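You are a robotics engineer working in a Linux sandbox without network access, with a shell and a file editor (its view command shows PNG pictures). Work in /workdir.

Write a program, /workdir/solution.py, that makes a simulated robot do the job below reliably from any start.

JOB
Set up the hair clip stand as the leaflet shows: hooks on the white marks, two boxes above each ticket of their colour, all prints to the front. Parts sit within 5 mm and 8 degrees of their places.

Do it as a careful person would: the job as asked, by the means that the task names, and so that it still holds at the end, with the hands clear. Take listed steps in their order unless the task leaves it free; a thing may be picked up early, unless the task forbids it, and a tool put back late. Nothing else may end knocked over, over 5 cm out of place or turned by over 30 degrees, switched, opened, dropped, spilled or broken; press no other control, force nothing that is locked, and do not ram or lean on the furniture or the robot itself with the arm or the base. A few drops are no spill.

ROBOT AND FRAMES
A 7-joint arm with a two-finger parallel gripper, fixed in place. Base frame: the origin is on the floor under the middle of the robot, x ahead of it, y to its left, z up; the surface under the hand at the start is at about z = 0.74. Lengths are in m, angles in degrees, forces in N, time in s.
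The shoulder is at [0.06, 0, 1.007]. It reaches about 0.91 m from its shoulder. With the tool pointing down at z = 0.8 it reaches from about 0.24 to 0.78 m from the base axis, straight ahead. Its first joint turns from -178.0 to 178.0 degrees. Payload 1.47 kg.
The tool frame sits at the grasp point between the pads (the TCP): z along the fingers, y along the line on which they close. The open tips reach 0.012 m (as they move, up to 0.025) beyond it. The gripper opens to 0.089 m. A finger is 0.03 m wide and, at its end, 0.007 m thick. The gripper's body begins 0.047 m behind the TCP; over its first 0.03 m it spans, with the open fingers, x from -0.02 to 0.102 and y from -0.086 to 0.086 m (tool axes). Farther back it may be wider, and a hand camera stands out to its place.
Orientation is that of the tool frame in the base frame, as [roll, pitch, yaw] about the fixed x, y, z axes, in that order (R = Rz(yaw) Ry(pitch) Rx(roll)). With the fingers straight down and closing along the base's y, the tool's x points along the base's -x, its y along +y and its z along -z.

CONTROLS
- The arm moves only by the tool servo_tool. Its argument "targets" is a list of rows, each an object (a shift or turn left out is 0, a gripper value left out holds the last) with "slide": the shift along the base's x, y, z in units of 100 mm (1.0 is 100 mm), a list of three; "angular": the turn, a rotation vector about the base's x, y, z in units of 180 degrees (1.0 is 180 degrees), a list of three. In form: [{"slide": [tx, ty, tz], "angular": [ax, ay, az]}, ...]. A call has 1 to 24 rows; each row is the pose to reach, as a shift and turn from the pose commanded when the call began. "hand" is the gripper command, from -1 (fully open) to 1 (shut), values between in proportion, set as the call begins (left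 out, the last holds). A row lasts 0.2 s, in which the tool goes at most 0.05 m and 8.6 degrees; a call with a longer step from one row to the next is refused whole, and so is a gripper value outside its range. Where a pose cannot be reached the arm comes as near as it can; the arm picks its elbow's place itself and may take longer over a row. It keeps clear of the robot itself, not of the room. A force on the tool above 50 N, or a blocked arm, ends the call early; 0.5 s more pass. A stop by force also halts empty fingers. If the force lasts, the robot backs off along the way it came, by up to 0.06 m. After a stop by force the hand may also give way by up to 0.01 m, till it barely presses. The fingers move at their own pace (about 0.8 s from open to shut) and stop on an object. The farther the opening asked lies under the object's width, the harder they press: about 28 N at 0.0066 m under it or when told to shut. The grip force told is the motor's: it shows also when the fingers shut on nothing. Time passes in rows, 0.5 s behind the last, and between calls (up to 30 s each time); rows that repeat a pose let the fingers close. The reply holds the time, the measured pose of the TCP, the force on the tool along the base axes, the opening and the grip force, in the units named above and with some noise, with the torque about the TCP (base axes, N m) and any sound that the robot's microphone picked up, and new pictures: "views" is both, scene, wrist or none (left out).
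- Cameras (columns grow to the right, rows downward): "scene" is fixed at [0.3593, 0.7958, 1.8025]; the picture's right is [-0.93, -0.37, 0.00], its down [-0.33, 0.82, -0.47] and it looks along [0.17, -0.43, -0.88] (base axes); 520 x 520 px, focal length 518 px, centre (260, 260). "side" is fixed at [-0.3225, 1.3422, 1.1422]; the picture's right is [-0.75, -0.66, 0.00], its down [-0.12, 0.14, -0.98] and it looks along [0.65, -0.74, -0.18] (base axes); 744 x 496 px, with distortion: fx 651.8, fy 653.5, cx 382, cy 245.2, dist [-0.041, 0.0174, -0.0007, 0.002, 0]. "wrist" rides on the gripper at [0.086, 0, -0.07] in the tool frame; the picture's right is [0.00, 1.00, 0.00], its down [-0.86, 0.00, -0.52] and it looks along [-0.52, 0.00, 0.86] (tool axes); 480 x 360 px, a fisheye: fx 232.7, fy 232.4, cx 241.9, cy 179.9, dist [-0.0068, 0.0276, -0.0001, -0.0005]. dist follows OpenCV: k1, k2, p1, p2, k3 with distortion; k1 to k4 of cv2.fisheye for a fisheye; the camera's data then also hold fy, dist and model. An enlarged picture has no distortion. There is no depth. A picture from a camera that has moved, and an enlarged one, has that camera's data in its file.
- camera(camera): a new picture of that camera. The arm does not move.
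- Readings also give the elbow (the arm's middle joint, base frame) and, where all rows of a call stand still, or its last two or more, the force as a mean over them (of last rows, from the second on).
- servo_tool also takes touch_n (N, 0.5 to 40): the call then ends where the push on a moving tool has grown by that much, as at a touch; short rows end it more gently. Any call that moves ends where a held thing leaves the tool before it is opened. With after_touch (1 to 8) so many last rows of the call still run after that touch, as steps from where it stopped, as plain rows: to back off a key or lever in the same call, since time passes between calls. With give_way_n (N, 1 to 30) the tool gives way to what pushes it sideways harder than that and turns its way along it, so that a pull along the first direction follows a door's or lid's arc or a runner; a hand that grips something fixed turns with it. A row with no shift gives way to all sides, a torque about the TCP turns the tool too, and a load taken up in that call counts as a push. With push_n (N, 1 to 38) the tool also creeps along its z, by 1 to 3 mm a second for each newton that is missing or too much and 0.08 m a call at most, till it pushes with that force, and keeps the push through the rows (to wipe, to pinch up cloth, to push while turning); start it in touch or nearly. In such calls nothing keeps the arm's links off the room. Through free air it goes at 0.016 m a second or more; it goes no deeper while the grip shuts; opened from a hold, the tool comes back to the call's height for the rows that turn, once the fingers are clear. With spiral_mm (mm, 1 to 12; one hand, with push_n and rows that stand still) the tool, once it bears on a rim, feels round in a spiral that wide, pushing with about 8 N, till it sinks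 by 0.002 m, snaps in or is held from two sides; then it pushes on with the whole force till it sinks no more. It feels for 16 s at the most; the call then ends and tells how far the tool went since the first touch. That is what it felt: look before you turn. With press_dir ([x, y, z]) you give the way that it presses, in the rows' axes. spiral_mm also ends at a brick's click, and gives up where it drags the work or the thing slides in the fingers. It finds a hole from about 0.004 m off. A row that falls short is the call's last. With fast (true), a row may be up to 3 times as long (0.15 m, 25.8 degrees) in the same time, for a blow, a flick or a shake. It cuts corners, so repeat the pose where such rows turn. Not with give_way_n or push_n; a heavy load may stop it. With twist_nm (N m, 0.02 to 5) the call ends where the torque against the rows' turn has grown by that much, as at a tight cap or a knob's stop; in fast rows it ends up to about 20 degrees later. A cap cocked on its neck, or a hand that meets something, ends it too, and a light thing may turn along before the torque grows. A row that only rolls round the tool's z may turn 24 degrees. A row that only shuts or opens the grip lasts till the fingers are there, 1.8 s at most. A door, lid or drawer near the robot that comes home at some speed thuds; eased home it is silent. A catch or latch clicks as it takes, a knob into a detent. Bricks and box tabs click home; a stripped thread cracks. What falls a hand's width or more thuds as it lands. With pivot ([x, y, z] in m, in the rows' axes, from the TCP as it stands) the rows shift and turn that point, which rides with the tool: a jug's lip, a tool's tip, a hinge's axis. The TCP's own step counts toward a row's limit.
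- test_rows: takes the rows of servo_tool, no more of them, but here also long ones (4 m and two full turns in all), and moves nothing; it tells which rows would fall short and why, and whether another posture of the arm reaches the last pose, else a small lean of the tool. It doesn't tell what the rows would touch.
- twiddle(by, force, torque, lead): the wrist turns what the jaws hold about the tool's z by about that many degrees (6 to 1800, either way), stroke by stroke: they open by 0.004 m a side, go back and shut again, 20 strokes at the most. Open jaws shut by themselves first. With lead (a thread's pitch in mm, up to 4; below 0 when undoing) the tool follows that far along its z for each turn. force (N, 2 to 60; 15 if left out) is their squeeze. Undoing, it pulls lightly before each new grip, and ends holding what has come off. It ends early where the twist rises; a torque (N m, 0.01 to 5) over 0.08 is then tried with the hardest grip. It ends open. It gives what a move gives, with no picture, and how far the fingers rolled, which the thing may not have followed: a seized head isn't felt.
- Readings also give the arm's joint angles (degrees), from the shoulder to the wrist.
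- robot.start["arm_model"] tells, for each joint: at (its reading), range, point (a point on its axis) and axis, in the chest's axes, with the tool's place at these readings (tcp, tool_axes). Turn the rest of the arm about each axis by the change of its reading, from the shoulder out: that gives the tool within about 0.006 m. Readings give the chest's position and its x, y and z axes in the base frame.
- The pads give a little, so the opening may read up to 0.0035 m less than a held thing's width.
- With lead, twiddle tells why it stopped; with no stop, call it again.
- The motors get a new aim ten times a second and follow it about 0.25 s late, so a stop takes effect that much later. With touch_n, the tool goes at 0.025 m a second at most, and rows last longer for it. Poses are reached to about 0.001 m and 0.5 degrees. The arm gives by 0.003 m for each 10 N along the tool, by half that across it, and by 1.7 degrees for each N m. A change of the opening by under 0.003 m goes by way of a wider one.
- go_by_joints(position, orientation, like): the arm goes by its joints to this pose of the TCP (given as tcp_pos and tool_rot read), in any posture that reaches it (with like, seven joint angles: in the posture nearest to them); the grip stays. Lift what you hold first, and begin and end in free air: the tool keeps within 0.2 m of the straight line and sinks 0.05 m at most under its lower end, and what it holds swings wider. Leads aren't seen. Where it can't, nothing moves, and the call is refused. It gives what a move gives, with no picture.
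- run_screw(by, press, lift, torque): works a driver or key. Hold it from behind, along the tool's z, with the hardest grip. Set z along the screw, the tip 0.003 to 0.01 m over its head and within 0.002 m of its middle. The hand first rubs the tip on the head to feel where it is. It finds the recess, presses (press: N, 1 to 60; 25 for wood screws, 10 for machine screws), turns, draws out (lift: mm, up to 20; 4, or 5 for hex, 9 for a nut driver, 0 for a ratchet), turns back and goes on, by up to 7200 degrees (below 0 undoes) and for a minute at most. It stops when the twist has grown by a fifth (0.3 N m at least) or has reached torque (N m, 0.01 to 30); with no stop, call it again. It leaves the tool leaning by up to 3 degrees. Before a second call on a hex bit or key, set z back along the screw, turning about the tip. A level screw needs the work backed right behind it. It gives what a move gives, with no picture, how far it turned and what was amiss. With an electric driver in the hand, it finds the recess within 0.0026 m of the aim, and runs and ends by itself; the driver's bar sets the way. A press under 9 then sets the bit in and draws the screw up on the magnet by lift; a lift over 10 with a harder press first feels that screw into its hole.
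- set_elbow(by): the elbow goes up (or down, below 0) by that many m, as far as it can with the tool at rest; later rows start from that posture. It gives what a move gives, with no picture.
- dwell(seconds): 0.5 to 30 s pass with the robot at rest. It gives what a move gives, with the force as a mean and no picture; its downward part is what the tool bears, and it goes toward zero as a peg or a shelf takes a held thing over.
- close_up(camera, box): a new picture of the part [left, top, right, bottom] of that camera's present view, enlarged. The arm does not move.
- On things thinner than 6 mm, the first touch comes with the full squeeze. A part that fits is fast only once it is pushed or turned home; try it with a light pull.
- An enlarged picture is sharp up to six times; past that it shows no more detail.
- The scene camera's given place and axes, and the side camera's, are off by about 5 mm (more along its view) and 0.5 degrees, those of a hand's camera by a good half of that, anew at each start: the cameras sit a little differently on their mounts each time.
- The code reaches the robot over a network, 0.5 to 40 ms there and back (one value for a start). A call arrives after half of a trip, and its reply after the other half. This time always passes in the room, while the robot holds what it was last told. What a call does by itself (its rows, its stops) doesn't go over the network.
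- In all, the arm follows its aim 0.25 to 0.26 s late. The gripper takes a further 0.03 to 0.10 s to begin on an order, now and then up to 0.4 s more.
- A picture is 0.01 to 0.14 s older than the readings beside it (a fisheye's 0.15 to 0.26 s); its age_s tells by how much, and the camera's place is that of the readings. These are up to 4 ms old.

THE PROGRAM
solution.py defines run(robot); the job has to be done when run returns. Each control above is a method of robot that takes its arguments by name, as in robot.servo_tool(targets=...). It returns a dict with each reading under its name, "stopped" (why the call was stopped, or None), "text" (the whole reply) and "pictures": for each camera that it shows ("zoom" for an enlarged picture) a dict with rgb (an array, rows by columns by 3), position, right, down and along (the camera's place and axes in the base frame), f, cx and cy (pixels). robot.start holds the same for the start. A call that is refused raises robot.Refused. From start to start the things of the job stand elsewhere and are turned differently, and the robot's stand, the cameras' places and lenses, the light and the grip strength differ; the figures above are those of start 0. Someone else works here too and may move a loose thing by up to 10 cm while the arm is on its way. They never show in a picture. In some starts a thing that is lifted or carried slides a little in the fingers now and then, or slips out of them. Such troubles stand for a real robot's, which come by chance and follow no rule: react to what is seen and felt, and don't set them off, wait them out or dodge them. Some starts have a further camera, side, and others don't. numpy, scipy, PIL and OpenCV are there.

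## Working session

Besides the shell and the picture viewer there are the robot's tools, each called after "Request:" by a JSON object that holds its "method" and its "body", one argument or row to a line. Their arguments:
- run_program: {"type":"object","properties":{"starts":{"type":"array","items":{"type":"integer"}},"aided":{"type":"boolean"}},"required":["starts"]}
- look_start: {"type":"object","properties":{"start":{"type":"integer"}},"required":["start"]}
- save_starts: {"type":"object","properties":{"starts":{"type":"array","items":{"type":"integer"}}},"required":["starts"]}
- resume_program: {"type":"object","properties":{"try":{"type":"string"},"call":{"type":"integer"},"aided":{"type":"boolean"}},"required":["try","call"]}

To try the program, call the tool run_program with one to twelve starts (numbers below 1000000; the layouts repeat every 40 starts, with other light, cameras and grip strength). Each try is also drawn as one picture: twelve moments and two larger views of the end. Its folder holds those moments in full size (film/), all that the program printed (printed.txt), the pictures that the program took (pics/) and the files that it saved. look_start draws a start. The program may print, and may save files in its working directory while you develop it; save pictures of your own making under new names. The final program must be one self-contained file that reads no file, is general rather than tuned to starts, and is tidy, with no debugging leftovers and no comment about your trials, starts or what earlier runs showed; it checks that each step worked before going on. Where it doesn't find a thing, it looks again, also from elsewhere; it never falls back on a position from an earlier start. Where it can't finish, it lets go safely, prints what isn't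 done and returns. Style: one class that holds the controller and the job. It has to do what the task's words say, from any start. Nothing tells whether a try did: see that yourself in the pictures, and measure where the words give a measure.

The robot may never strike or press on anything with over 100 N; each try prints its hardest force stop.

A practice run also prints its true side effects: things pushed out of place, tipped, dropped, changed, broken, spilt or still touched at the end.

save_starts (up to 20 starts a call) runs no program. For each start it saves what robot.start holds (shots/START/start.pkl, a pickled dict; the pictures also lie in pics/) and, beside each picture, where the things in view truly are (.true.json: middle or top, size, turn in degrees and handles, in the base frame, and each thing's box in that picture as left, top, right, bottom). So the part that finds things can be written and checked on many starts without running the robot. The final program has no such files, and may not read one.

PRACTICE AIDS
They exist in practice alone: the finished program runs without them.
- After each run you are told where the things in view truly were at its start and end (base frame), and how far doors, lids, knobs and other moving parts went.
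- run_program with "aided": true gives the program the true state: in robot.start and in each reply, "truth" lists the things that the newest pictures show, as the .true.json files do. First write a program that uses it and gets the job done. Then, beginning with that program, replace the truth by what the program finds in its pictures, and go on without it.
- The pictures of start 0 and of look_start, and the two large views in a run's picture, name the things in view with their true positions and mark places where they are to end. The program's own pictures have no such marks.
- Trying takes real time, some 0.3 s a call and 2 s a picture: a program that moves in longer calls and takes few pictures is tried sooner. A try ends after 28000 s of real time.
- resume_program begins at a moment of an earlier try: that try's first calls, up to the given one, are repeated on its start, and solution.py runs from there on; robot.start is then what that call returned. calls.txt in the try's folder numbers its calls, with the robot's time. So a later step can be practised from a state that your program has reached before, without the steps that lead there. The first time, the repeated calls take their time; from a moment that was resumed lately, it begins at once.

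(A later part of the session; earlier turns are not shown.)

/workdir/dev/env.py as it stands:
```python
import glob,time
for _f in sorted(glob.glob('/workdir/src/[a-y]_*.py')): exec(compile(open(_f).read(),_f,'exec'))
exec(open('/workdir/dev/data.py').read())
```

```bash
cd /workdir; cat src/b_shapes.py src/c_vision.py src/d_fit.py dev/t_stock.py
```

```text
# ---------------------------------------------------------------- shapes

def fingertip(opening):
    """How far the fingertips reach beyond the TCP."""
    return np.sqrt(55 ** 2 - (opening / 2 - 9) ** 2) - 30


def hand_blocks(opening, stroke=0.0):
    """The gripper and its camera in the tool frame, with the room that the fingers sweep in a stroke."""
    pad, inner, tip = opening / 2, (opening - stroke) / 2, fingertip(opening - stroke)
    blocks = [block(-22, 22, -56, 56, -77, -47), block(-40, 40, -56, 56, -175, -77),
              block(-58, -25, -25, 25, -130, -75), block(68, 104, -17, 17, -98, -48),
              block(40, 85, -10, 10, -150, -88)]
    for side in (-1, 1):
        blocks += [block(-15, 15, side * inner, side * (pad + 7.5), tip - 12, tip),
                   block(-16, 16, side * inner, side * (pad + 12), tip - 38, tip - 12),
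                   block(-18, 18, side * inner, side * (pad + 21), tip - 50, tip - 38),
                   block(-14, 14, side * inner, side * (pad + 42), -95, tip - 50)]
    return np.array(blocks)


def inside(points, blocks, margin=0.0):
    """For each point and block, whether the point lies in the block."""
    return ((points[:, None] > blocks[:, 0] - margin) & (points[:, None] < blocks[:, 1] + margin)).all(2)


def make_shape(painted, mirror=(), lines=(), rods=(), unseen=()):
    """A part's model: coloured blocks, and points along the edges that a picture can show.

    mirror lists blocks that are there on both sides of x = 0, rods are (from, to, radius),
    and unseen blocks count for collisions only.
    """
    painted = list(painted) + [(colour, np.sort(b * [side, 1, 1], axis=0)) for colour, b in mirror for side in (-1, 1)]
    blocks = np.array([b for _, b in painted])
    segments = [(a, b, 0, 'line') for a, b in lines]
    segments += [(a, b, side * radius, 'rod') for a, b, radius in rods for side in (-1, 1)]
    for corners in blocks:
        corners = np.array(list(itertools.product(*corners.T)))
        segments += [(corners[i], corners[i | bit], 0, 'block') for i in range(8) for bit in (1, 2, 4) if not i & bit]
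    edges = []
    for a, b, radius, sort in segments:
        span = np.subtract(b, a, dtype=float)
        count = int(np.ceil(1.5 * np.sqrt(np.linalg.norm(span))))
        points = a + (np.arange(count)[:, None] + 0.5) / count * span
        if sort == 'block':
            across = 0.3 * np.eye(3)[span == 0]
            filled = sum(inside(points + np.dot(signs, across), blocks).any(1).astype(int)
                         for signs in itertools.product((-1, 1), repeat=2))
            points = points[(filled % 2 == 1) & (np.linalg.norm(span) > 2.5)]
        edges += [np.r_[point, unit(span), radius, sort == 'line' and a[1] == b[1]] for point in points]
    edges, body = np.array(edges), np.array(list(blocks) + list(unseen))
    middle = (edges[:, :3].min(0) + edges[:, :3].max(0)) / 2
    return Record(blocks=blocks, colours=[colour for colour, _ in painted], body=body, rods=rods,
                  middle=middle, points=edges[:, :3], tangents=edges[:, 3:6], radii=edges[:, 6],
                  on_face=edges[:, 7] > 0)


def ring(radius, y, z):
    points = [(radius * np.cos(a), y, z + radius * np.sin(a)) for a in np.linspace(0, 2 * np.pi, 17)]
    return list(zip(points, points[1:]))


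def band(x):
    corners = [(x, -4, -11), (x, -4, 11), (x, 4, 11), (x, 4, -11)]
    return list(zip(corners, corners[1:] + corners[:1]))


NUMBERS = itertools.count()
MARKS = (-85.0, 0.0, 85.0)
ROD = np.array([(0, -8, -22.8), (0, -78.2, -13.8), (0, -88.8, -9.5)])
HOLE_Z = 88.2

# Every part's front is its -y side. The bar's origin is its middle, a hook's the top of
# its clip, and every other part's the middle of its foot.
SHAPES = {
    'stand': make_shape(
        [('white', block(-150, 150, -70, 75, 0, 10)), ('red', block(-150, 150, -75, -70, 0, 35.7))],
        mirror=[('white', b) for b in (
            block(122.5, 143.2, 34.8, 65.7, 10, 200), block(122.5, 143.2, 46.2, 52.6, 200, 219.5),
            block(122.5, 143.2, 57.8, 65.7, 200, 219.5), block(136.6, 143.2, 52.6, 57.8, 200, 219.5),
            block(122.5, 143.2, 20.4, 34.8, 142.3, 150), block(122.5, 143.2, 20.4, 25.8, 150, 168),
            block(136.6, 143.2, 25.8, 34.8, 150, 168))]),
    'bar': make_shape(
        [('white', block(-4, 4, -4, 4, -11, 11))],
        mirror=[('black', block(4, 81, -4, 4, -11, 11)), ('white', block(81, 89, -4, 4, -11, 11)),
                ('black', block(89, 135, -4, 4, -11, 11))],
        lines=[line for x in MARKS for side in (-4, 4) for line in band(x + side)]),
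    'hook': make_shape(
        [('white', block(-13, 13, -7.8, 7.8, -4, 0)), (None, block(-13, 13, -7.8, -4.2, -28.2, -4)),
         (None, block(-13, 13, 4.2, 7.8, -26.2, -4))],
        rods=[(a, b, 1.75) for a, b in zip(ROD, ROD[1:])],
        unseen=[block(-2, 2, -28, -8, -24, -18), block(-2, 2, -60, -28, -21.5, -14), block(-2, 2, -90, -60, -17.5, -8.5)]),
    'box': make_shape([('own', block(-28, 28, -8, 8, 0, 72)), ('own', block(-28, 28, -1, 1, 72, 100.8))],
                      lines=ring(6.1, -1, HOLE_Z) + ring(6.1, 1, HOLE_Z)),
    'sign': make_shape([('sign', block(-135, 135, -2, 2, 0, 62))]),
    'bar holder': make_shape([('brown', block(-141, 141, -18.5, 18.5, 0, 10))]),
    'hook holder': make_shape([('brown', block(-85, 85, -50, 30, 0, 8)), (None, block(-85, 85, -4, 4, 8, 45))]),
    'carton': make_shape([('brown', block(-33.5, 33.5, -133, 133, 0, 32))]),
    'sign holder': make_shape([('brown', block(-141, 141, -16.5, 16.5, 0, 20))]),
    'leaflet': make_shape([('white', block(-220, 220, -15, 15, 0, 4))],
                          unseen=[block(-230, 230, 21 * k - 22, 150, 0, 47 * (k + 1)) for k in range(6)]),
}


def new_part(kind, pose, colour=None):
    return Record(number=next(NUMBERS), kind=kind, shape=SHAPES[kind], pose=pose, colour=colour,
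                  mounted=False, astray=False, came_from=pose)


def grounded(shape, pose):
    """The pose shifted so that the shape's middle is over the origin and its lowest point level with that."""
    return shift(*-apply(pose, shape.middle)[:2], -apply(pose, shape.points)[:, 2].min()) @ pose


def middle_of(part):
    return apply(part.pose, part.shape.middle)


# ---------------------------------------------------------------- pictures

def read_view(picture):
    """A picture with its camera's given pose and lens."""
    given = shift(*np.multiply(picture['position'], 1000))
    axes = np.transpose([picture['right'], picture['down'], picture['along']])
    given[:3, :3] = Rotation.from_matrix(axes).as_matrix()
    return Record(rgb=picture['rgb'], given=given, camera=given,
                  focal=np.array([picture['f'], picture.get('fy', picture['f'])]),
                  centre=np.array([picture['cx'], picture['cy']]) - 0.5,
                  fisheye=picture['dist'] if picture.get('model') == 'fisheye' else None)


def to_pixels(view, local):
    """Pixels of points given in the camera's axes."""
    if view.fisheye is None:
        return local[..., :2] / np.maximum(local[..., 2:], 1e-3) * view.focal + view.centre
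    radius = np.maximum(np.hypot(local[..., :1], local[..., 1:2]), 1e-6)
    angle = np.minimum(np.arctan2(radius, local[..., 2:]), 1.5)
    bent = angle * np.polyval(np.r_[view.fisheye[::-1], 1], angle ** 2)
    return local[..., :2] * bent / radius * view.focal + view.centre


def project(view, points):
    return to_pixels(view, apply(invert(view.camera), points))


def sample(image, pixels):
    """An image's values at a grid of pixels; zero outside it."""
    return cv2.remap(image, pixels.astype(np.float32), None, cv2.INTER_LINEAR)


def large_patches(mask, least_area):
    _, labels, stats, _ = cv2.connectedComponentsWithStats(mask.astype(np.uint8))
    return mask & (stats[labels, cv2.CC_STAT_AREA] > least_area)


def table_pixels(rgb):
    """The large green patches of a picture."""
    red, green, blue = np.log(cv2.GaussianBlur(rgb, (0, 0), 2).astype(np.float32) + 6).transpose(2, 0, 1)
    return large_patches((2 * green - red - blue > 0.2) & (green > red - 0.03), 0.015 * red.size)


# ---------------------------------------------------------------- measuring by edges

def in_picture(view, points):
    """Which points the view shows, unless a part hides them: in the frame and clear of the hand."""
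    pixels, size = project(view, points), np.array(view.rgb.shape[1::-1])
    local, tool = apply(invert(view.camera), points), invert(view.tool)
    hand = hand_blocks(view.opening)[np.r_[0, 5:13]] + np.array([[-2.5], [2.5]])
    return ((pixels > 4).all(1) & (pixels < size - 5).all(1) & (unit(local)[:, 2] > 0.52)
            & ~hidden(apply(tool, points), apply(tool, view.camera[:3, 3]), hand))


def in_sight(view, points, parts):
    """Which points the view shows, with these parts in the way."""
    seen = in_picture(view, points)
    for part in parts:
        back = invert(part.pose)
        seen[seen] = ~hidden(apply(back, points[seen]), apply(back, view.camera[:3, 3]), part.shape.blocks)
    return seen


def outline(view, part):
    """A part's edge points and their directions in the base frame, as the view sees them."""
    points, tangents = apply(part.pose, part.shape.points), part.shape.tangents @ part.pose[:3, :3].T
    return points + unit(np.cross(tangents, points - view.camera[:3, 3])) * part.shape.radii[:, None], tangents


def edges_in_sight(view, part, parts):
    """Which of a part's edge points the view shows; lines on its front or back do not show at a graze."""
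    points = outline(view, part)[0]
    grazed = np.abs(unit(points - view.camera[:3, 3]) @ part.pose[:3, 1]) < 0.25
    return in_sight(view, points, parts) & ~(grazed & part.shape.on_face)


def nearest_edges(view, pixels, normals, reach):
    """Offsets along the normals to the likeliest edges within reach, and their contrasts."""
    if not hasattr(view, 'smooth'):
        view.smooth = cv2.GaussianBlur(np.sqrt(view.rgb.astype(np.float32) + 4), (0, 0), 0.7)
    offsets = np.arange(-np.ceil(reach) - 1, np.ceil(reach) + 1.1, 0.5)
    along = normals[:, ::-1] * [-1, 1]
    profile = sum(sample(view.smooth, (pixels + side * along)[:, None] + offsets[:, None] * normals[:, None])
                  for side in (-1.5, 0, 1.5)) / 3
    slope, offsets = np.linalg.norm(profile[:, 2:] - profile[:, :-2], axis=2), offsets[2:-2]
    before, here, after = slope[:, :-2], slope[:, 1:-1], slope[:, 2:]
    merit = ((here >= before) & (here > after)) * np.sqrt(here) * np.exp(-(offsets / reach) ** 2)
    best = np.arange(len(pixels)), merit.argmax(1)
    bend = np.minimum(before[best] - 2 * here[best] + after[best], -1e-6)
    between = np.clip(0.25 * (before[best] - after[best]) / bend, -0.25, 0.25)
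    return offsets[best[1]] + between, here[best] * (merit[best] > 0)


def match_edges(view, part, seen, reach):
    """Matches the seen edge points to the picture, searching `reach` mm to each side."""
    points, tangents = (array[seen] for array in outline(view, part))
    local = apply(invert(view.camera), points)
    pixels = to_pixels(view, local)
    rates = np.stack([to_pixels(view, local + 0.1 * axis) - pixels for axis in np.eye(3)], 2) / 0.1
    along = np.einsum('nij,nj->ni', rates, tangents @ view.camera[:3, :3])
    normals = unit(along)[:, ::-1] * [-1, 1]
    rates = np.einsum('ni,nij->nj', normals, rates)
    scale = np.linalg.norm(rates, axis=1)
    offsets, contrast = nearest_edges(view, pixels, normals, np.clip(reach * np.median(scale), 2, 25))
    keep = np.linalg.norm(along, axis=1) > 0.25 * scale
    return Record(points=points[keep], local=local[keep], rates=rates[keep], scale=scale[keep],
                  offsets=offsets[keep], contrast=contrast[keep])


def fit_edges(parts, views, slack, others=(), axes=np.eye(3), mount_slack=None, reaches=(5, 4, 3, 2, 1.5, 1, 1)):
    """Moves the parts till their edges lie on the pictures' edges.

    slack tells how far off a part may be along and about the axes (mm, degrees). With
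    mount_slack, the camera's place on the hand is fitted too and its change is returned.
    Each part gets `support`, the share of its visible edges found, and `seen`, their number.
    """
    to_radians = np.r_[1, 1, 1, np.radians([1, 1, 1])]
    spread = np.r_[np.tile(slack * to_radians, len(parts)), (mount_slack or [1e-6] * 6) * to_radians]
    total, mount, seen = np.zeros(len(spread)), np.eye(4), {}
    for number, reach in enumerate(reaches):
        rows, offsets, weights, widths = [], [], [], []
        for (i, part), (j, view) in itertools.product(enumerate(parts), enumerate(views)):
            if number % 3 == 0:
                seen[i, j] = edges_in_sight(view, part, [*parts, *others])
            if seen[i, j].sum() < 3:
                continue
            match = match_edges(view, part, seen[i, j], reach)
            pull, row = match.rates @ view.camera[:3, :3].T, np.zeros((len(match.offsets), len(spread)))
            row[:, 6 * i:6 * i + 6] = np.hstack([pull @ axes, np.cross(match.points - middle_of(part), pull) @ axes])
            row[:, -6:] = -np.hstack([match.rates, np.cross(match.local, match.rates)])
            rows.append(row)
            offsets.append(match.offsets)
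            weights.append(np.clip(match.contrast / 0.4, 0, 1) * (match.contrast > 0.08))
            widths.append(np.maximum(0.6, 0.25 * reach * match.scale))
        if not rows:
            break
        rows, offsets, weights, widths = map(np.concatenate, (rows, offsets, weights, widths))
        step = np.zeros(len(spread))
        for softening in (3, 2, 1, 1):
            weighted = rows.T * (0.3 * weights / (widths ** 2 + ((offsets - rows @ step) / softening) ** 2))
            step = np.linalg.solve(weighted @ rows + np.diag(spread ** -2), weighted @ offsets - total / spread ** 2)
        total += step
        for part, own in zip(parts, step.reshape(-1, 6)):
            middle = middle_of(part)
            part.pose = shift(*middle) @ from_step(np.r_[axes @ own[:3], axes @ own[3:]]) @ shift(*-middle) @ part.pose
        mount = mount @ from_step(step[-6:])
        for view in views:
            view.camera = view.camera @ from_step(step[-6:])
    for part in parts:
        part.support, part.seen = edge_support(part, views, [*parts, *others])
    return mount


def edge_support(part, views, parts):
    """The share of a part's visible edges that the pictures show in place, and their number."""
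    found = []
    for view in views:
        seen = edges_in_sight(view, part, parts)
        if seen.sum() >= 3:
            match = match_edges(view, part, seen, 1)
            found += list((match.contrast > 0.12) & (np.abs(match.offsets) < np.maximum(0.9, 0.5 * match.scale)))
    return (np.mean(found) if found else 0.0), len(found)


"""replay take_stock offline: python3 dev/t_stock.py RUN firstview kind [colour]"""
exec(open('/workdir/dev/t_plan.py').read())
def stock(d,n,kind,colour=None,show=False):
    L=load_run(d); J=Off(d); J.table_rgb=L['table_rgb']
    e=[e for e in L['log'] if e[0] in('find','fallen') and e[1][0]==n]; cams=max(e,key=lambda e:len(e[1])); V=[L['views'][i] for i in cams[1]]
    for v,c in zip(V,cams[4]): v.camera=c
    S=[pickle.loads(b) for b in L['states'].values()]; tr=open(f'/workdir/runs/{d}/trace.txt').read().split('\n')
    i=next(i for i,l in enumerate(tr) if re.search(rf'(found|fallen).* v {n}( |$)',l)); k=sum('STATE' in l for l in tr[:i])-1
    J.parts,J.stand,J.steps=S[k]['parts'],S[k]['stand'],S[k]['steps']
    for p in J.parts: p.shape=SHAPES[p.kind]
    J.step=next(s for s in J.steps if not s.part and s.kind==kind and s.colour==colour)
    f=[x for x in e if x[0]=='fallen']; place=f[0][5][2] if f else J.step.trail[0]
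    seq=[V[:3],V[3:]]; J.look_around=lambda *a:list(seq.pop(0))
    t=time.time(); old=list(J.parts); J.take_stock(place,kind)
    print(d,n,f'{time.time()-t:.0f}s',len(V),'missing',dict(J.missing(kind)))
    for p in J.of_kind(kind):
        if not p.mounted: print('   ',brief(p),'astray'*p.astray,'old'*any(p is o for o in old))
    if f: print('    truth',[(x['centre'],x['yaw'],x['tilt']) for x in f[-1][6] if NAMES.get(x['name'])==kind and x['tilt']>8])
    return J,V
import re
if __name__=='__main__':
    for a in sys.argv[1:]:
        a=a.split(); J,V=stock(a[0],int(a[1]),*a[2:])
        P=[p for p in J.of_kind(a[2]) if p.astray and not p.mounted]
        if P:
            if a[2]=='box': J.choose_swing(J.step)
            print('   ',J.sim(J.step))
```

```bash
cd /workdir; cat dev/overlay.py; cat dev/t_plan.py; cat dev/x_drop.py; grep -h "found" runs/029_start0/trace.txt | head -50
```

```text
# ================= development overlay
import pickle, time, os, traceback
exec(open('/workdir/dev/data.py').read())
LOUD=True; MAXTRIES=3; LOG=[]; TRUTH={}; STATES={}
_fit=fit_edges; _ev=print_evidence; _print=print
def say(*a): print(f'[{Dev.now:.0f}]',*a,flush=True)
def print(*a,**k):
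    if 'file' not in k: say('PRINT',*a)
    if a and isinstance(a[0],Exception) and not isinstance(a[0],RuntimeError): say('BUG',''.join(traceback.format_exception(a[0]))); _print('BUG')
    if 'file' in k or LOUD and not str(a[0]).startswith('Not done'): _print(*a,**k)
def true_err(p):
    c=[x for x in Dev.truth if NAMES.get(x['name'],x['name'])==p.kind]
    if not c: return ''
    m=middle_of(p); x=min(c,key=lambda x:np.linalg.norm(np.multiply(x['centre'],1000)-m))
    return f"ERR {np.round(p.pose[:3,:3].T@(m-np.multiply(x['centre'],1000)),1)} y{x['yaw']:.0f} t{x['tilt']:.0f}"
def print_evidence(views,part,parts):
    e=_ev(views,part,parts)
    if e: say('  print',part.kind,f'{e:.2f}')
    return e
def fit_edges(parts,views,slack,others=(),**kw):
    before=[p.pose for p in parts]; m=_fit(parts,views,slack,others,**kw)
    if not Dev.quiet:
        for p,b in zip(parts,before):
            d=to_step(invert(b)@p.pose); say('  fit',brief(p),'d',np.round(d[:3],1),np.round(np.degrees(d[3:]),1),'v',[v.n for v in views][:3],true_err(p))
        LOG.append(('fit',[v.n for v in views],[(p.kind,p.pose,p.colour) for p in parts],[(p.kind,p.pose,p.colour) for p in others],[v.camera for v in views],before))
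    return m
class Spy:
    def __init__(s,robot): s.r=robot; s.calls=0; s.start=robot.start; s.Refused=robot.Refused
    def __getattr__(s,n):
        f=getattr(s.r,n)
        def g(**k):
            r=f(**k); s.calls+=1
            if r.get('truth') and n!='close_up':
                old=Dev.all_truth; Dev.truth=[x for x in r['truth'] if 'centre' in x]
                for x in Dev.truth:
                    if not any(y['name']==x['name'] and np.linalg.norm(np.subtract(y['centre'],x['centre']))<0.004 for y in old):
                        old.append(x)
                        if Dev.surveyed and 'yaw' in x and not(Dev.job.held and NAMES.get(x['name'])==Dev.job.held.kind and np.linalg.norm(np.subtract(x['centre'],r['tcp_pos']))<0.09): say('  TRUTH new',x['name'],x['centre'],x['yaw'],x['tilt'])
            return r
        return g
class Dev(HairClipStand):
    now=0; quiet=False; views=[]; truth=[]; all_truth=[]; surveyed=False
    def note(s,r):
        Dev.now=r['time_s']; s.force=r['contact_force']; s.torque=r['torque']
        if r['stopped']: say('  stopped:',r['stopped'][:50],r['contact_force'],'at',r['tcp_pos'],'call',s.robot.calls)
        for l in r['text'].split('\n'):
            if 'sound' in l or 'heard' in l: say('  ',l)
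        return super().note(r)
    def survey(s,*a):
        super().survey(*a); Dev.surveyed=True; say('tickets',[next(t.colour for t in s.steps[4:7] if t.base.x==x) for x in (0,-85,85)])
    def wrist_view(s,pic):
        v=super().wrist_view(pic); v.n=len(Dev.views); Dev.views.append(Record(**vars(v))); return v
    def find(s,views,kind,*a,**k):
        Dev.quiet=True; t=time.time()
        try: out=super().find(views,kind,*a,**k)
        finally: Dev.quiet=False
        for p in out: say('found',brief(p),f'c={p.score:.2f}','v',views[0].n,true_err(p))
        if not out: say('found no',kind)
        LOG.append(('find',[v.n for v in views],[(p.kind,p.pose,p.colour) for p in out],[(p.kind,p.pose,p.colour,p.mounted) for p in s.parts],[v.camera for v in views]))
        return out
    def jump(s,pose,q,splits=3):
        if splits<3: say('  split jump',np.round(s.joints),np.round(q))
        q0=s.joints; super().jump(pose,q,splits); e=to_step(invert(pose)@s.tool)
        if np.abs(s.joints-q).max()>20 or np.linalg.norm(e[:3])>2: say('  jump',np.round(q),'got',np.round(s.joints),'err',np.round(e[:3],1),np.round(np.degrees(e[3:]),2))
    def trim(s):
        a=s.tool[:3,3]-s.aim[:3,3]; super().trim(); b=s.tool[:3,3]-s.aim[:3,3]
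        if np.any(a!=b): say('  trim',np.round(a,1),np.round(b,1))
    def slide(s,poses,touch=None,**k):
        r=super().slide(poses,touch,**k)
        if touch:
            F=s.stand.pose[:3,:3].T; say('  slide touch' if r else '  slide free','end-goal',np.round(F@(s.tool[:3,3]-poses[-1][:3,3]),1),'F',np.round(F@s.force,1),'T',np.round(F@s.torque,2))
        return r
    def set_opening(s,o):
        super().set_opening(o)
        if o==0: say('  grip',round(s.opening,1),'F',s.force)
    def hover(s,part,*a,**k):
        say('== hover',brief(part),'call',s.robot.calls); p=super().hover(part,*a,**k)
        say('plan',f'cost {p.cost:.1f}',np.round(p.reach[:3,3]),np.round(p.reach[:3,2],2),np.round(p.joints)); return p
    def inspect(s):
        Dev.quiet=True; n=len(Dev.views)
        try: super().inspect()
        finally: Dev.quiet=False
        st=[t for t in s.steps if t.part]
        LOG.append(('fit',list(range(n,len(Dev.views))),[(t.part.kind,t.part.pose,t.part.colour) for t in st],[('stand',s.stand.pose,None)],[v.camera for v in Dev.views[n:]]))
        say('  inspect v',n,f'stand {s.stand.support:.2f}',' | '.join(f"{t.kind[:2]} {' '.join(f'{x:.1f}' for x in misfit(t,s.stand))} s{100*t.part.support:.0f}" for t in st))
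        if Dev.truth: say('   errs',' '.join(true_err(t.part)[4:] for t in st))
    def travel(s,pose,q):
        s.margins=[]; 
        try: super().travel(pose,q)
        finally:
            if s.margins and (s.margins[-1][1]<1 or len(s.margins)>1): say(f'  way margin {s.margins[-1][1]:.2f} stops {len(s.margins[-1][0])} leads {len(s.margins)-1}')
    def clearest(s,ways):
        r=super().clearest(ways); s.margins.append(r); return r
    def find_fallen(s,views,kind,colour,centre,g):
        Dev.quiet=True
        try: out=super().find_fallen(views,kind,colour,centre,g)
        finally: Dev.quiet=False
        say('fallen',*([brief(out[0]),f'c={out[0].score:.2f}',true_err(out[0])] if out else ['no',kind]),'v',views[0].n,len(views))
        LOG.append(('fallen',[v.n for v in views],[(p.kind,p.pose,p.colour) for p in out],[(p.kind,p.pose,p.colour,p.mounted) for p in s.parts],[v.camera for v in views],(kind,colour,centre),list(Dev.truth)))
        return out
    def next_step(s):
        if s.robot.calls not in STATES:
            STATES[s.robot.calls]=pickle.dumps({k:v for k,v in vars(s).items() if k not in('robot','bare','free_radius','margins')}); say('STATE',s.robot.calls)
        st=super().next_step()
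        if st and st.tries>=MAXTRIES: say('GAVE UP',st.name); return None
        return st
    def choose_swing(s,step):
        super().choose_swing(step)
        if step.swing: say('SWING',step.swing)
    def adjust(s,step): say('== ADJUST',step.kind); super().adjust(step)
    def regrip(s,part,route): say('== REGRIP',brief(part)); super().regrip(part,route)
def run(robot):
    t=time.time(); job=Dev.job=Dev(Spy(robot))
    try: job.run()
    except Exception: say(traceback.format_exc()); _print('CRASH',traceback.format_exc()[-200:])
    finish(job,t)
def finish(job,t):
    _print('DONE',f'{Dev.now:.0f}s',' '.join(f'{t.kind[0]}{t.tries}' for t in job.steps))
    say('mount',np.round(to_step(job.mount_error)*[1,1,1,1e3,1e3,1e3],1),f'real {time.time()-t:.0f}s')
    for v in Dev.views: v.rgb=cv2.imencode('.jpg',v.rgb,[cv2.IMWRITE_JPEG_QUALITY,95,cv2.IMWRITE_JPEG_SAMPLING_FACTOR,cv2.IMWRITE_JPEG_SAMPLING_FACTOR_444])[1]
    pickle.dump(dict(views=Dev.views,log=LOG,table=job.table,table_rgb=job.table_rgb,mount=job.mount_error,parts=[(p.kind,p.pose,p.colour) for p in job.parts],mounted=[p.mounted for p in job.parts],bare=job.bare,free_radius=job.free_radius,arm=job.arm,truth=Dev.all_truth,states=STATES),open('log.pkl','wb'))
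exec(open('/workdir/dev/env.py').read())
def settle(p,pose):
    if p.kind=='hook':
        for r in (25,-25,115,-115):
            q=pose@turn('y',(0 if abs(r)<90 else 90*np.sign(r))-r)
            if np.allclose(pose[2,:3],(turn('x',10)@turn('y',r))[2,:3],atol=0.01): pose=shift(*apply(pose,p.shape.middle)-apply(q,p.shape.middle))@q; break
    return shift(z=TABLE_Z-apply(pose,p.shape.points)[:,2].min())@pose
class Off(HairClipStand):
    def __init__(s,d,upto=0):
        L=pickle.load(open(f'/workdir/runs/{d}/log.pkl','rb')); s.arm=L['arm']; s.table=L['table']; s.held=None; s.opening=60; s.n=0
        es=[e for e in L['log'] if e[0]=='find' and e[1][0]<18]; e=es[-1]
        s.parts=[new_part(*p[:3]) for p in e[3]]+[new_part(*p) for p in e[2]]
        s.stand,=s.of_kind('stand'); s.steps=list_steps(dict(zip(MARKS,BOX_COLOURS)))
        t=np.arange(-1200,1201,10.); g=np.dstack(np.meshgrid(t,t,[TABLE_Z],indexing='ij'))
        m=on_table(g,s.table,10); m[m]=distance_to(g[m]+[0,0,3],bodies_of(s.parts)).min(-1)>15
        s.bare=g[m]; s.free_radius=10*cv2.distanceTransform(m.astype(np.uint8),cv2.DIST_L2,5)[m]
        if 'bare' in L: s.bare,s.free_radius=L['bare'],L['free_radius']
        for st in s.steps[:upto]:
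            p=s.loose(st.kind,st.colour)[0]; p.pose=s.stand.pose@seat_of(st,s.stand); p.mounted=True; st.part=p
        s.joints=s.arm.at.copy(); s.joints=s.raised(s.joints,1200)
    def go(s,q):
        w,m=s.way_to(q); s.joints=q; s.worst=min(s.worst,m)
        if m<0.3: raise RuntimeError('no clear way')
    def pick(s,part,route,spare=False):
        s.n=0
        p=s.plan(part,route,s.pick_options(part,spare))
        if not p: raise RuntimeError('no grip')
        s.opening=p.opening; s.go(p.joints); s.costs.append(round(p.cost,1))
        pose=shift(z=s.lift_for(part))@part.pose@p.reach; s.joints=inverse(s.arm,pose[None],s.joints[None])[0][0]
        s.held,s.hold,s.held_width,s.opening=part,p.hold,p.width,p.width
    def travel(s,pose,q): s.go(q)
    def set_down(s,route):
        s.carry(route); s.held.pose=settle(s.held,route[-1]) if s.held.kind!='sign' else shift(z=-SET_DOWN_GAP)@route[-1]; pose=route[-1]@s.hold@shift(z=-BACK_OFF); s.joints=inverse(s.arm,pose[None],s.joints[None])[0][0]; s.held=None; s.n+=1
    def drag(s,part):
        p=s.plan_drag(part)
        if not p: raise RuntimeError('no drag')
        s.opening=0; s.go(p.joints); s.costs.append(-round(np.linalg.norm(p.move)))
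        s.joints=inverse(s.arm,(shift(*p.move)@p.pose@shift(z=-60))[None],s.joints[None])[0][0]; part.pose=shift(*p.move)@part.pose
        if clearance([part.pose],part.shape.body,bodies_of(s.others(part)))[0]>4: part.pose=shift(z=TABLE_Z-apply(part.pose,part.shape.points)[:,2].min())@part.pose
    def sim(s,step):
        s.costs=[]; s.worst=9; t=time.time(); route=route_for(step,s.stand)
        try:
            for _ in range(5):
                part=s.choose(step,route)
                if s.plan(part,route): break
                s.regrip(part,route)
            s.pick(part,route); s.carry(route,130); s.carry(route); r='ok'
        except RuntimeError as e: r='FAIL '+str(e)
        return f'{r} {[float(c) for c in s.costs]} m{s.worst:.2f} {time.time()-t:.0f}s'
RUNS=['019_start0','019_start1','019_start2','019_start4','019_start5','019_start13','018_start18','018_start25','017_start12','017_start24']
LIE={'bar flat':(0,shift(z=4)@turn('x',90)),'hook up':(2,shift(z=29)@turn('x',12)),'hook side':(2,shift(z=14)@turn('x',8)@turn('y',90)),'hook down':(2,shift(z=1)@turn('x',7)@turn('y',180)),
 'box front up':(6,shift(z=8)@turn('x',-90)),'box back up':(6,shift(z=8)@turn('x',90)),'box edge':(6,shift(z=28)@turn('y',90)),'sign face up':(10,shift(z=2)@turn('x',-90)),'sign face down':(10,shift(z=2)@turn('x',90))}
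def drop(J,k,rest,rng,on_base):
    st=J.steps[k]; p=J.loose(st.kind,st.colour)[0]; p.astray=True; rest=shift(*-apply(rest,p.shape.middle)[:2])@rest
    for _ in range(3000):
        if on_base: pose=J.stand.pose@shift(rng.uniform(-110,110),rng.uniform(-50,55),10)@turn('z',rng.uniform(0,360) if st.kind in('hook','box') else rng.normal()*8)@rest
        else: pose=shift(*J.stand.pose[:2,3]+rng.uniform(-280,280,2),TABLE_Z)@turn('z',rng.uniform(0,360))@rest
        if clearance([shift(z=2)@pose],p.shape.body,bodies_of(J.others(p)))[0]>1.5 and on_table(apply(pose,p.shape.points),J.table,10).all() and np.linalg.norm((pose[:3,3]-J.arm.shoulder)[:2])<720: break
    p.pose=pose; return st
def at_entry(d,n,kind=None,last=True):
    """the planner in the state of the log entry ('fallen'/'find') that starts with view n"""
    J=Off(d); L=pickle.load(open(f'/workdir/runs/{d}/log.pkl','rb'))
    e=[e for e in L['log'] if e[0] in('fallen','find') and e[1][0]==n and e[2] and (not kind or kind in (e[2][0][0],e[2][0][2]))][-1 if last else 0]
    J.parts=[]
    for k,p,c,m in e[3]: J.parts.append(new_part(k,p,c)); J.parts[-1].mounted=m
    part=new_part(*e[2][0]); part.astray=True; J.parts.append(part); J.stand,=J.of_kind('stand')
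    t=[l for l in open(f'/workdir/runs/{d}/trace.txt') if 'tickets' in l][0]; c=eval(t.split('tickets')[1]); J.steps=list_steps({0.:c[0],-85.:c[1],85.:c[2]})
    for st in J.steps:
        if st.base and not st.base.part: continue
        seat=J.stand.pose@seat_of(st,J.stand)
        st.part=next((p for p in J.of_kind(st.kind) if p.mounted and np.linalg.norm(middle_of(p)-apply(seat,p.shape.middle))<12),None)
    J.step=next(st for st in J.steps if not st.part and st.kind==part.kind and st.colour==part.colour)
    return J,part
def near(J,part): return [(o.kind,int(clearance([part.pose],part.shape.body,bodies_of([o]),120)[0])) for o in J.others(part) if clearance([part.pose],part.shape.body,bodies_of([o]),120)[0]<120]
def logs_by_layout():
    out={}
    for f in sorted(glob.glob('/workdir/runs/0[1-9]*_start*/log.pkl')):
        if int(f.split('/')[-2][:3])>=17: out[int(f.split('start')[1].split('/')[0])%40]=f
    return out
class Nom(Off):
    """the planner on a layout, from the true places"""
    def __init__(s,n,seed=0):
        s.arm=read_arm(pickle.load(open(f'/workdir/shots/{n}/start.pkl','rb'))); s.held=None; s.opening=60; s.n=0
        s.parts=true_parts(things(n)); rng=np.random.default_rng(n+seed)
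        for p,c in zip(s.of_kind('box'),rng.permutation(BOX_COLOURS*2)): p.colour=str(c)
        def add(kind,xy,yaw):
            if not s.of_kind(kind): s.parts.append(new_part(kind,shift(*xy,TABLE_Z)@turn('z',yaw)))
        B=s.of_kind('box'); add('carton',np.mean([b.pose[:2,3] for b in B],0),yaw_of(B[0].pose))
        g,=s.of_kind('sign'); add('sign holder',g.pose[:2,3],yaw_of(g.pose))
        H=[h for h in s.of_kind('hook') if middle_of(h)[2]>765]; add('hook holder',np.mean([h.pose[:2,3] for h in H],0),yaw_of(H[0].pose))
        for h in s.of_kind('hook'):
            if middle_of(h)[2]<765: h.pose=shift(*middle_of(h)[:2],TABLE_Z)@turn('z',yaw_of(h.pose))@shift(0,42,29)@turn('x',12)
        f=logs_by_layout().get(n); s.known=bool(f)
        if f:
            L=pickle.load(open(f,'rb')); s.table=L['table']; s.parts+=[new_part(*p) for p in L['parts'] if p[0] in('leaflet','bar holder') and not s.of_kind(p[0])]
        else:
            s.table=cv2.convexHull(np.float32([p.pose[:2,3]+d for p in s.parts for d in itertools.product((-130,130),repeat=2)]))[:,0]
        s.stand,=s.of_kind('stand'); s.steps=list_steps(dict(zip(MARKS,BOX_COLOURS)),s.remote_marks())
        t=np.arange(-1200,1201,10.); g=np.dstack(np.meshgrid(t,t,[TABLE_Z],indexing='ij'))
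        m=on_table(g,s.table,10); m[m]=distance_to(g[m]+[0,0,3],bodies_of(s.parts)).min(-1)>15
        s.bare=g[m]; s.free_radius=10*cv2.distanceTransform(m.astype(np.uint8),cv2.DIST_L2,5)[m]
        s.joints=s.raised(s.arm.at.copy(),1200)
    def whole(s):
        out=[]
        for st in s.steps:
            if st.kind=='box': s.choose_swing(st)
            r=s.sim(st); p=s.held or s.loose(st.kind,st.colour)[0]
            if s.held: s.joints=inverse(s.arm,(route_for(st,s.stand)[-1]@s.hold@shift(z=-60))[None],s.joints[None])[0][0]
            s.held=None; p.pose=s.stand.pose@seat_of(st,s.stand); p.mounted=True; st.part=p
            r=r.replace('ok ','').rsplit(' ',2); out.append(r[0]+(f's{st.swing}' if st.swing else '')+(r[1] if s.worst<0.7 else ''))
        return ' '.join(out)
def why(J,part,spare=True):
    """how many grips pass each test"""
    lift=J.lift_for(part)
    for g in GRIPS[part.kind]+SPARE_GRIPS[part.kind]*spare:
        P=part.pose@g.reaches; n=[len(P)]
        P=P[(P[:,2,2]<-0.45)]; n.append(len(P))
        P=P[np.linalg.norm(P[:,:3,3]-150*P[:,:3,2]-J.arm.shoulder,axis=1)<750]; n.append(len(P))
        if len(P): P=P[np.isfinite(postures(J.arm,P)[1])]
        n.append(('ik',len(P)))
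        if len(P): P=P[clearance(P,hand_blocks(g.opening,g.opening-g.width),J.obstacles(part),8)>1.6]
        n.append(('others',len(P)))
        if len(P): P=P[clearance(P,hand_blocks(g.opening),J.obstacles(),8)>1.6]
        n.append(('self',len(P)))
        for name,f in [(b,lambda P,b=b:P@shift(z=-b)) for b in (12,30,60)]+[('lift',lambda P:shift(z=lift)@P)]:
            if len(P): P=P[clearance(f(P),hand_blocks(g.opening),J.obstacles(),8)>1.6]
            n.append((name,len(P)))
        if len(P): n.append(('rate',int(np.isfinite(J.rate(np.stack([P@shift(z=-60),P,shift(z=lift)@P],1),hand_blocks(g.opening),J.obstacles())[0]).sum())))
        print('  ',part.kind,g.width,*[x if isinstance(x,int) else f'{x[0]}:{x[1]}' for x in n])

# ---- practice only: let parts fall on purpose, to try the recovery
class Dropper(Dev):
    KINDS={'bar':0.8,'hook':1,'box':1}; KEEP=(0,1,4,7,10)
    def survey(s,*a):
        super().survey(*a)
        if s.KEEP:
            bar,hook,sign=s.steps[0],s.steps[4].base,s.steps[-1]
            s.steps=[t for t in s.steps if (t in (bar,hook,sign) or t.base is hook) and t.kind in s.KINDS]
    def mount(s,step):
        if not hasattr(s,'rng'): s.rng=np.random.default_rng(int(abs(s.robot.start['tcp_pos'][1])*1e4+abs(s.stand.pose[0,3]))+SEED)
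        p=s.KINDS[step.kind]*{1:1,2:0.2}.get(step.tries,0)
        s.when=s.rng.choice([-1,0,1],p=[0.45,0.45,0.1]) if s.rng.random()<p else None
        s.stage=None; s.lifting=False
        super().mount(step)
    def bring(s,step):
        s.stage=0
        try: super().bring(step)
        finally: s.stage=None
    def let_fall(s,*note):
        say('DROP',s.held.kind,*note,'at',np.round(apply(invert(s.stand.pose),middle_of(s.held))))
        s.when=None
        s.robot.servo_tool(targets=[{}]*4,hand=float(np.clip(1-(s.held_width+16)/44.5,-1,1)))
        s.moved(s.robot.servo_tool(targets=[{}],hand=1.0))
    def lift_for(s,part):
        s.lifting=True; return super().lift_for(part)
    def slide(s,poses,touch=None,**k):
        if getattr(s,'when',None)==-1 and s.held and s.lifting and k.get('pace')==12:
            u=s.rng.uniform(0.4,1); super().slide([blend(s.aim,poses[0],u)],pace=12)
            say('DROP',s.held.kind,'lift',f'{u:.2f}'); s.when=None
            s.robot.servo_tool(targets=[{}]*3,hand=float(np.clip(1-(s.held_width+16)/44.5,-1,1)))
            s.robot.servo_tool(targets=[{'slide':[0,0,0.15]},{'slide':[0,0,0.3]}]); s.moved(s.robot.servo_tool(targets=[{}],hand=1.0))
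        return super().slide(poses,touch,**k)
    def travel(s,pose,q):
        if getattr(s,'stage',None) is not None and s.held:
            if s.stage==s.when:
                s.margins=[]; way,_=s.way_to(q); way=np.array(way)
                t=np.r_[0,np.cumsum(np.abs(np.diff(way,axis=0)).max(1)+1e-3)]; u=s.rng.uniform(0,t[-1])
                at=np.array([np.interp(u,t,c) for c in way.T])
                for w in list(way[1:][t[1:]<u])+[at]: s.jump(forward(s.arm,w[None])[0][0],w)
                s.let_fall('stage',s.stage,f'{u/t[-1]:.2f}')
            s.stage+=1
        super().travel(pose,q)
    def take_stock(s,place,kind):
        if s.step:
            s.step.looks=getattr(s.step,'looks',0)+(not any(middle_of(p)[0]==place[0] for p in s.parts) or 1)
            if s.step.looks>7: s.step.tries=max(4,s.step.tries); raise RuntimeError('enough looks')
        super().take_stock(place,kind)
    def drag(s,part): say('== DRAG',brief(part)); super().drag(part)
    def next_step(s):
        for st in s.steps:
            if not st.part and (st.tries>=4 or (st.base and st.base.tries>=6 and not st.base.part)) and st.tries<6:
                say('GAVE UP',st.name); _print('GAVE UP',st.name); st.tries=6
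        steps=s.steps; s.steps=[st for st in steps if st.part or st.tries<6]
        try: return super().next_step()
        finally: s.steps=steps
MAXTRIES=9; SEED=0; LOUD=False
def run(robot):
    t=time.time(); job=Dev.job=Dropper(Spy(robot))
    try: job.run()
    except Exception: say(traceback.format_exc()); _print('CRASH',traceback.format_exc()[-200:])
    finish(job,t)
[12] found stand [573.8 264.  853.5] [   0.2   -0.3 -172. ] s=0.77/2420 c=0.91 v 0 ERR [ 1.  -1.2  3.5] y-172 t0
[12] found leaflet [784.3 544.5 746.5] [  0.   -0.1 -94.4] s=0.74/478 c=0.75 v 0 
[33] found carton [ 481.8 -102.   756.9] [  0.    0.1 -98.1] s=0.77/359 c=1.05 v 0 
[33] found hook holder [448.3 469.9 762.2] [ -0.1   0.  -10.8] s=0.65/834 c=1.11 v 0 ERR [0.1 0.9 0.2] y-11 t0
[33] found sign [ 517.6 -243.5  774.3] [  -0.    -0.  -165.8] s=0.67/283 c=0.55 v 0 ERR [-0.7 -0.3 -0.7] y-166 t0
[33] found sign holder [ 516.8 -244.   748.8] [   0.    -0.  -165.9] s=0.77/289 c=1.16 v 0 
[33] found bar holder [502.2 602.9 743.4] [-0.  -0.   1.5] s=0.84/464 c=1.00 v 0 ERR [ 0.2  1.9 -1.6] y2 t0
[33] found bar [501.3 602.8 756. ] [  -0.2    0.  -178.3] s=0.81/1301 c=0.62 v 0 ERR [ 0.7 -1.8  1. ] y2 t0
[51] found carton [ 482.5 -102.2  756.9] [  0.1   0.1 -97.9] s=0.81/311 c=1.05 v 10 ERR [-0.9  0.4  0.9] y-98 t0
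[51] found box/pink [416.7 -94.1 794.7] [ -0.1  -0.8 -97.5] s=0.79/390 c=0.90 v 10 ERR [ 0.1 -0.2  0.7] y-98 t0
[51] found box/pink [ 547.8 -110.9  797.2] [ -0.3   0.4 -97.8] s=0.75/388 c=0.78 v 10 ERR [-1.1 -0.3  3.2] y-98 t0
[51] found box/purple [ 504.9 -105.   795.9] [  0.3   0.2 -97.7] s=0.79/415 c=0.84 v 10 ERR [-1.1  0.7  1.9] y-98 t0
[51] found box/purple [373.4 -87.2 795.6] [  0.1   0.6 -98.1] s=0.74/402 c=0.71 v 10 ERR [-0.9  0.3  1.6] y-98 t0
[51] found box/orange [460.9 -99.1 795.2] [  0.    0.7 -97.8] s=0.85/382 c=0.90 v 10 ERR [-0.9 -0.3  1.2] y-98 t0
[51] found box/orange [ 591.7 -117.3  796.9] [  0.2   0.5 -97.9] s=0.81/211 c=0.58 v 10 ERR [-0.8  0.6  2.9] y-98 t0
[67] found sign holder [ 517.  -243.5  751. ] [  -0.    -0.  -165.9] s=0.73/324 c=1.00 v 13 ERR [-0.2 -0.5  1. ] y14 t0
[67] found sign [ 517.2 -243.4  775.7] [   0.3   -0.  -165.9] s=1.00/203 c=0.79 v 13 ERR [-0.3 -0.5  0.7] y-166 t0
[83] found hook holder [448.1 469.6 763.5] [ -0.2  -0.1 -10.8] s=0.72/517 c=1.29 v 16 ERR [-0.   0.6  1.5] y-11 t0
[83] found hook [496.7 429.5 776.3] [ -0.   -1.5 -11. ] s=0.89/348 c=1.19 v 16 ERR [0.7 0.6 3.3] y-11 t1
[83] found hook [442.5 439.8 776.1] [  0.1  -0.7 -10.9] s=0.79/364 c=1.20 v 16 ERR [0.4 0.9 3.1] y-11 t1
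[83] found hook [358.6 424.2 754.8] [ 16.5  -0.7 -54.3] s=0.81/367 c=1.06 v 16 ERR [0.2 1.3 2.5] y-54 t17
[163] found hook holder [448.  469.8 762.8] [ -0.   -0.  -10.7] s=0.74/408 c=1.31 v 33 ERR [-0.2  0.8  0.8] y-11 t0
[163] found hook [496.5 429.4 775.7] [  1.4  -0.1 -10.9] s=0.82/297 c=1.16 v 33 ERR [0.4 0.6 2.7] y-11 t1
[163] found hook [442.7 439.8 775.9] [  0.7  -0.8 -10.7] s=0.78/232 c=1.10 v 33 ERR [0.6 1.  2.9] y-11 t1
[186] found no hook
[205] found hook holder [448.  469.6 763.5] [ -0.1  -0.1 -10.8] s=0.79/425 c=1.38 v 40 ERR [-0.1  0.6  1.5] y-11 t0
[205] found hook [496.7 429.5 775.9] [  0.4  -1.6 -11. ] s=0.86/292 c=1.19 v 40 ERR [0.7 0.6 2.9] y-11 t1
[205] found hook [442.5 439.8 775.9] [ -0.2  -0.8 -11.1] s=0.80/337 c=1.19 v 40 ERR [0.4 0.9 2.9] y-11 t1
[230] found no hook
[253] found no hook
[272] found no hook
[290] found no hook
[309] found no hook
[328] found hook [ 320.6 -198.3  745.8] [  9.6   0.4 -26.1] s=0.87/23 c=0.55 v 61 ERR [-107.7 -476.    68.7] y-154 t166
[355] found hook [527.5 -49.4 753.4] [ 17.7  -0.8 155.3] s=0.94/18 c=0.65 v 66 ERR [ -6.1 243.1 -81.1] y-154 t166
[433] found carton [ 482.6 -102.2  756.9] [ -0.1   0.1 -97.9] s=0.78/293 c=1.04 v 81 ERR [-0.8  0.5  0.9] y-98 t0
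[433] found box/pink [417.2 -93.3 796.5] [ -0.    0.3 -97.9] s=0.73/339 c=0.81 v 81 ERR [-0.7  0.1  2.5] y-98 t0
[433] found box/pink [ 548.3 -111.3  796. ] [  0.1   0.3 -97.9] s=0.77/232 c=0.63 v 81 ERR [-0.7  0.2  2. ] y-98 t0
[433] found box/purple [ 505.2 -105.7  795.3] [  0.3   0.3 -97.4] s=0.71/349 c=0.96 v 81 ERR [-0.3  0.2  1.3] y-98 t0
[433] found box/purple [373.5 -87.4 794.1] [  0.6   0.1 -98. ] s=0.74/415 c=0.62 v 81 ERR [-0.7  0.5  0.1] y-98 t0
[433] found box/orange [ 460.6 -100.3  795.2] [  0.1  -0.6 -97.7] s=0.87/275 c=0.69 v 81 ERR [ 0.4 -0.3  1.2] y-98 t0
[433] found box/orange [ 592.3 -117.5  796.4] [  0.9  -0.6 -97.5] s=0.70/261 c=0.77 v 81 ERR [-0.6  1.3  2.4] y-98 t0
[454] found box/purple [ 505.  -105.7  795.3] [  0.1   0.3 -97.7] s=0.73/857 c=1.02 v 81 ERR [-0.3 -0.1  1.3] y-98 t0
[473] found no box
[494] found no box
[511] found no box
[528] found no box
[542] found carton [ 481.9 -101.8  756.3] [-0.  -0.  82.2] s=0.73/235 c=0.96 v 102 ERR [1.2 0.3 0.3] y-98 t0
[542] found box/pink [417.  -92.3 795.9] [ -0.6   1.  -97.7] s=0.74/182 c=0.85 v 102 ERR [-1.7 -0.3  1.9] y-98 t0
[542] found box/pink [ 546.6 -110.6  797.3] [ -1.6   1.7 -95.9] s=0.69/386 c=0.82 v 102 ERR [-1.3 -1.6  3.2] y-98 t0
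```

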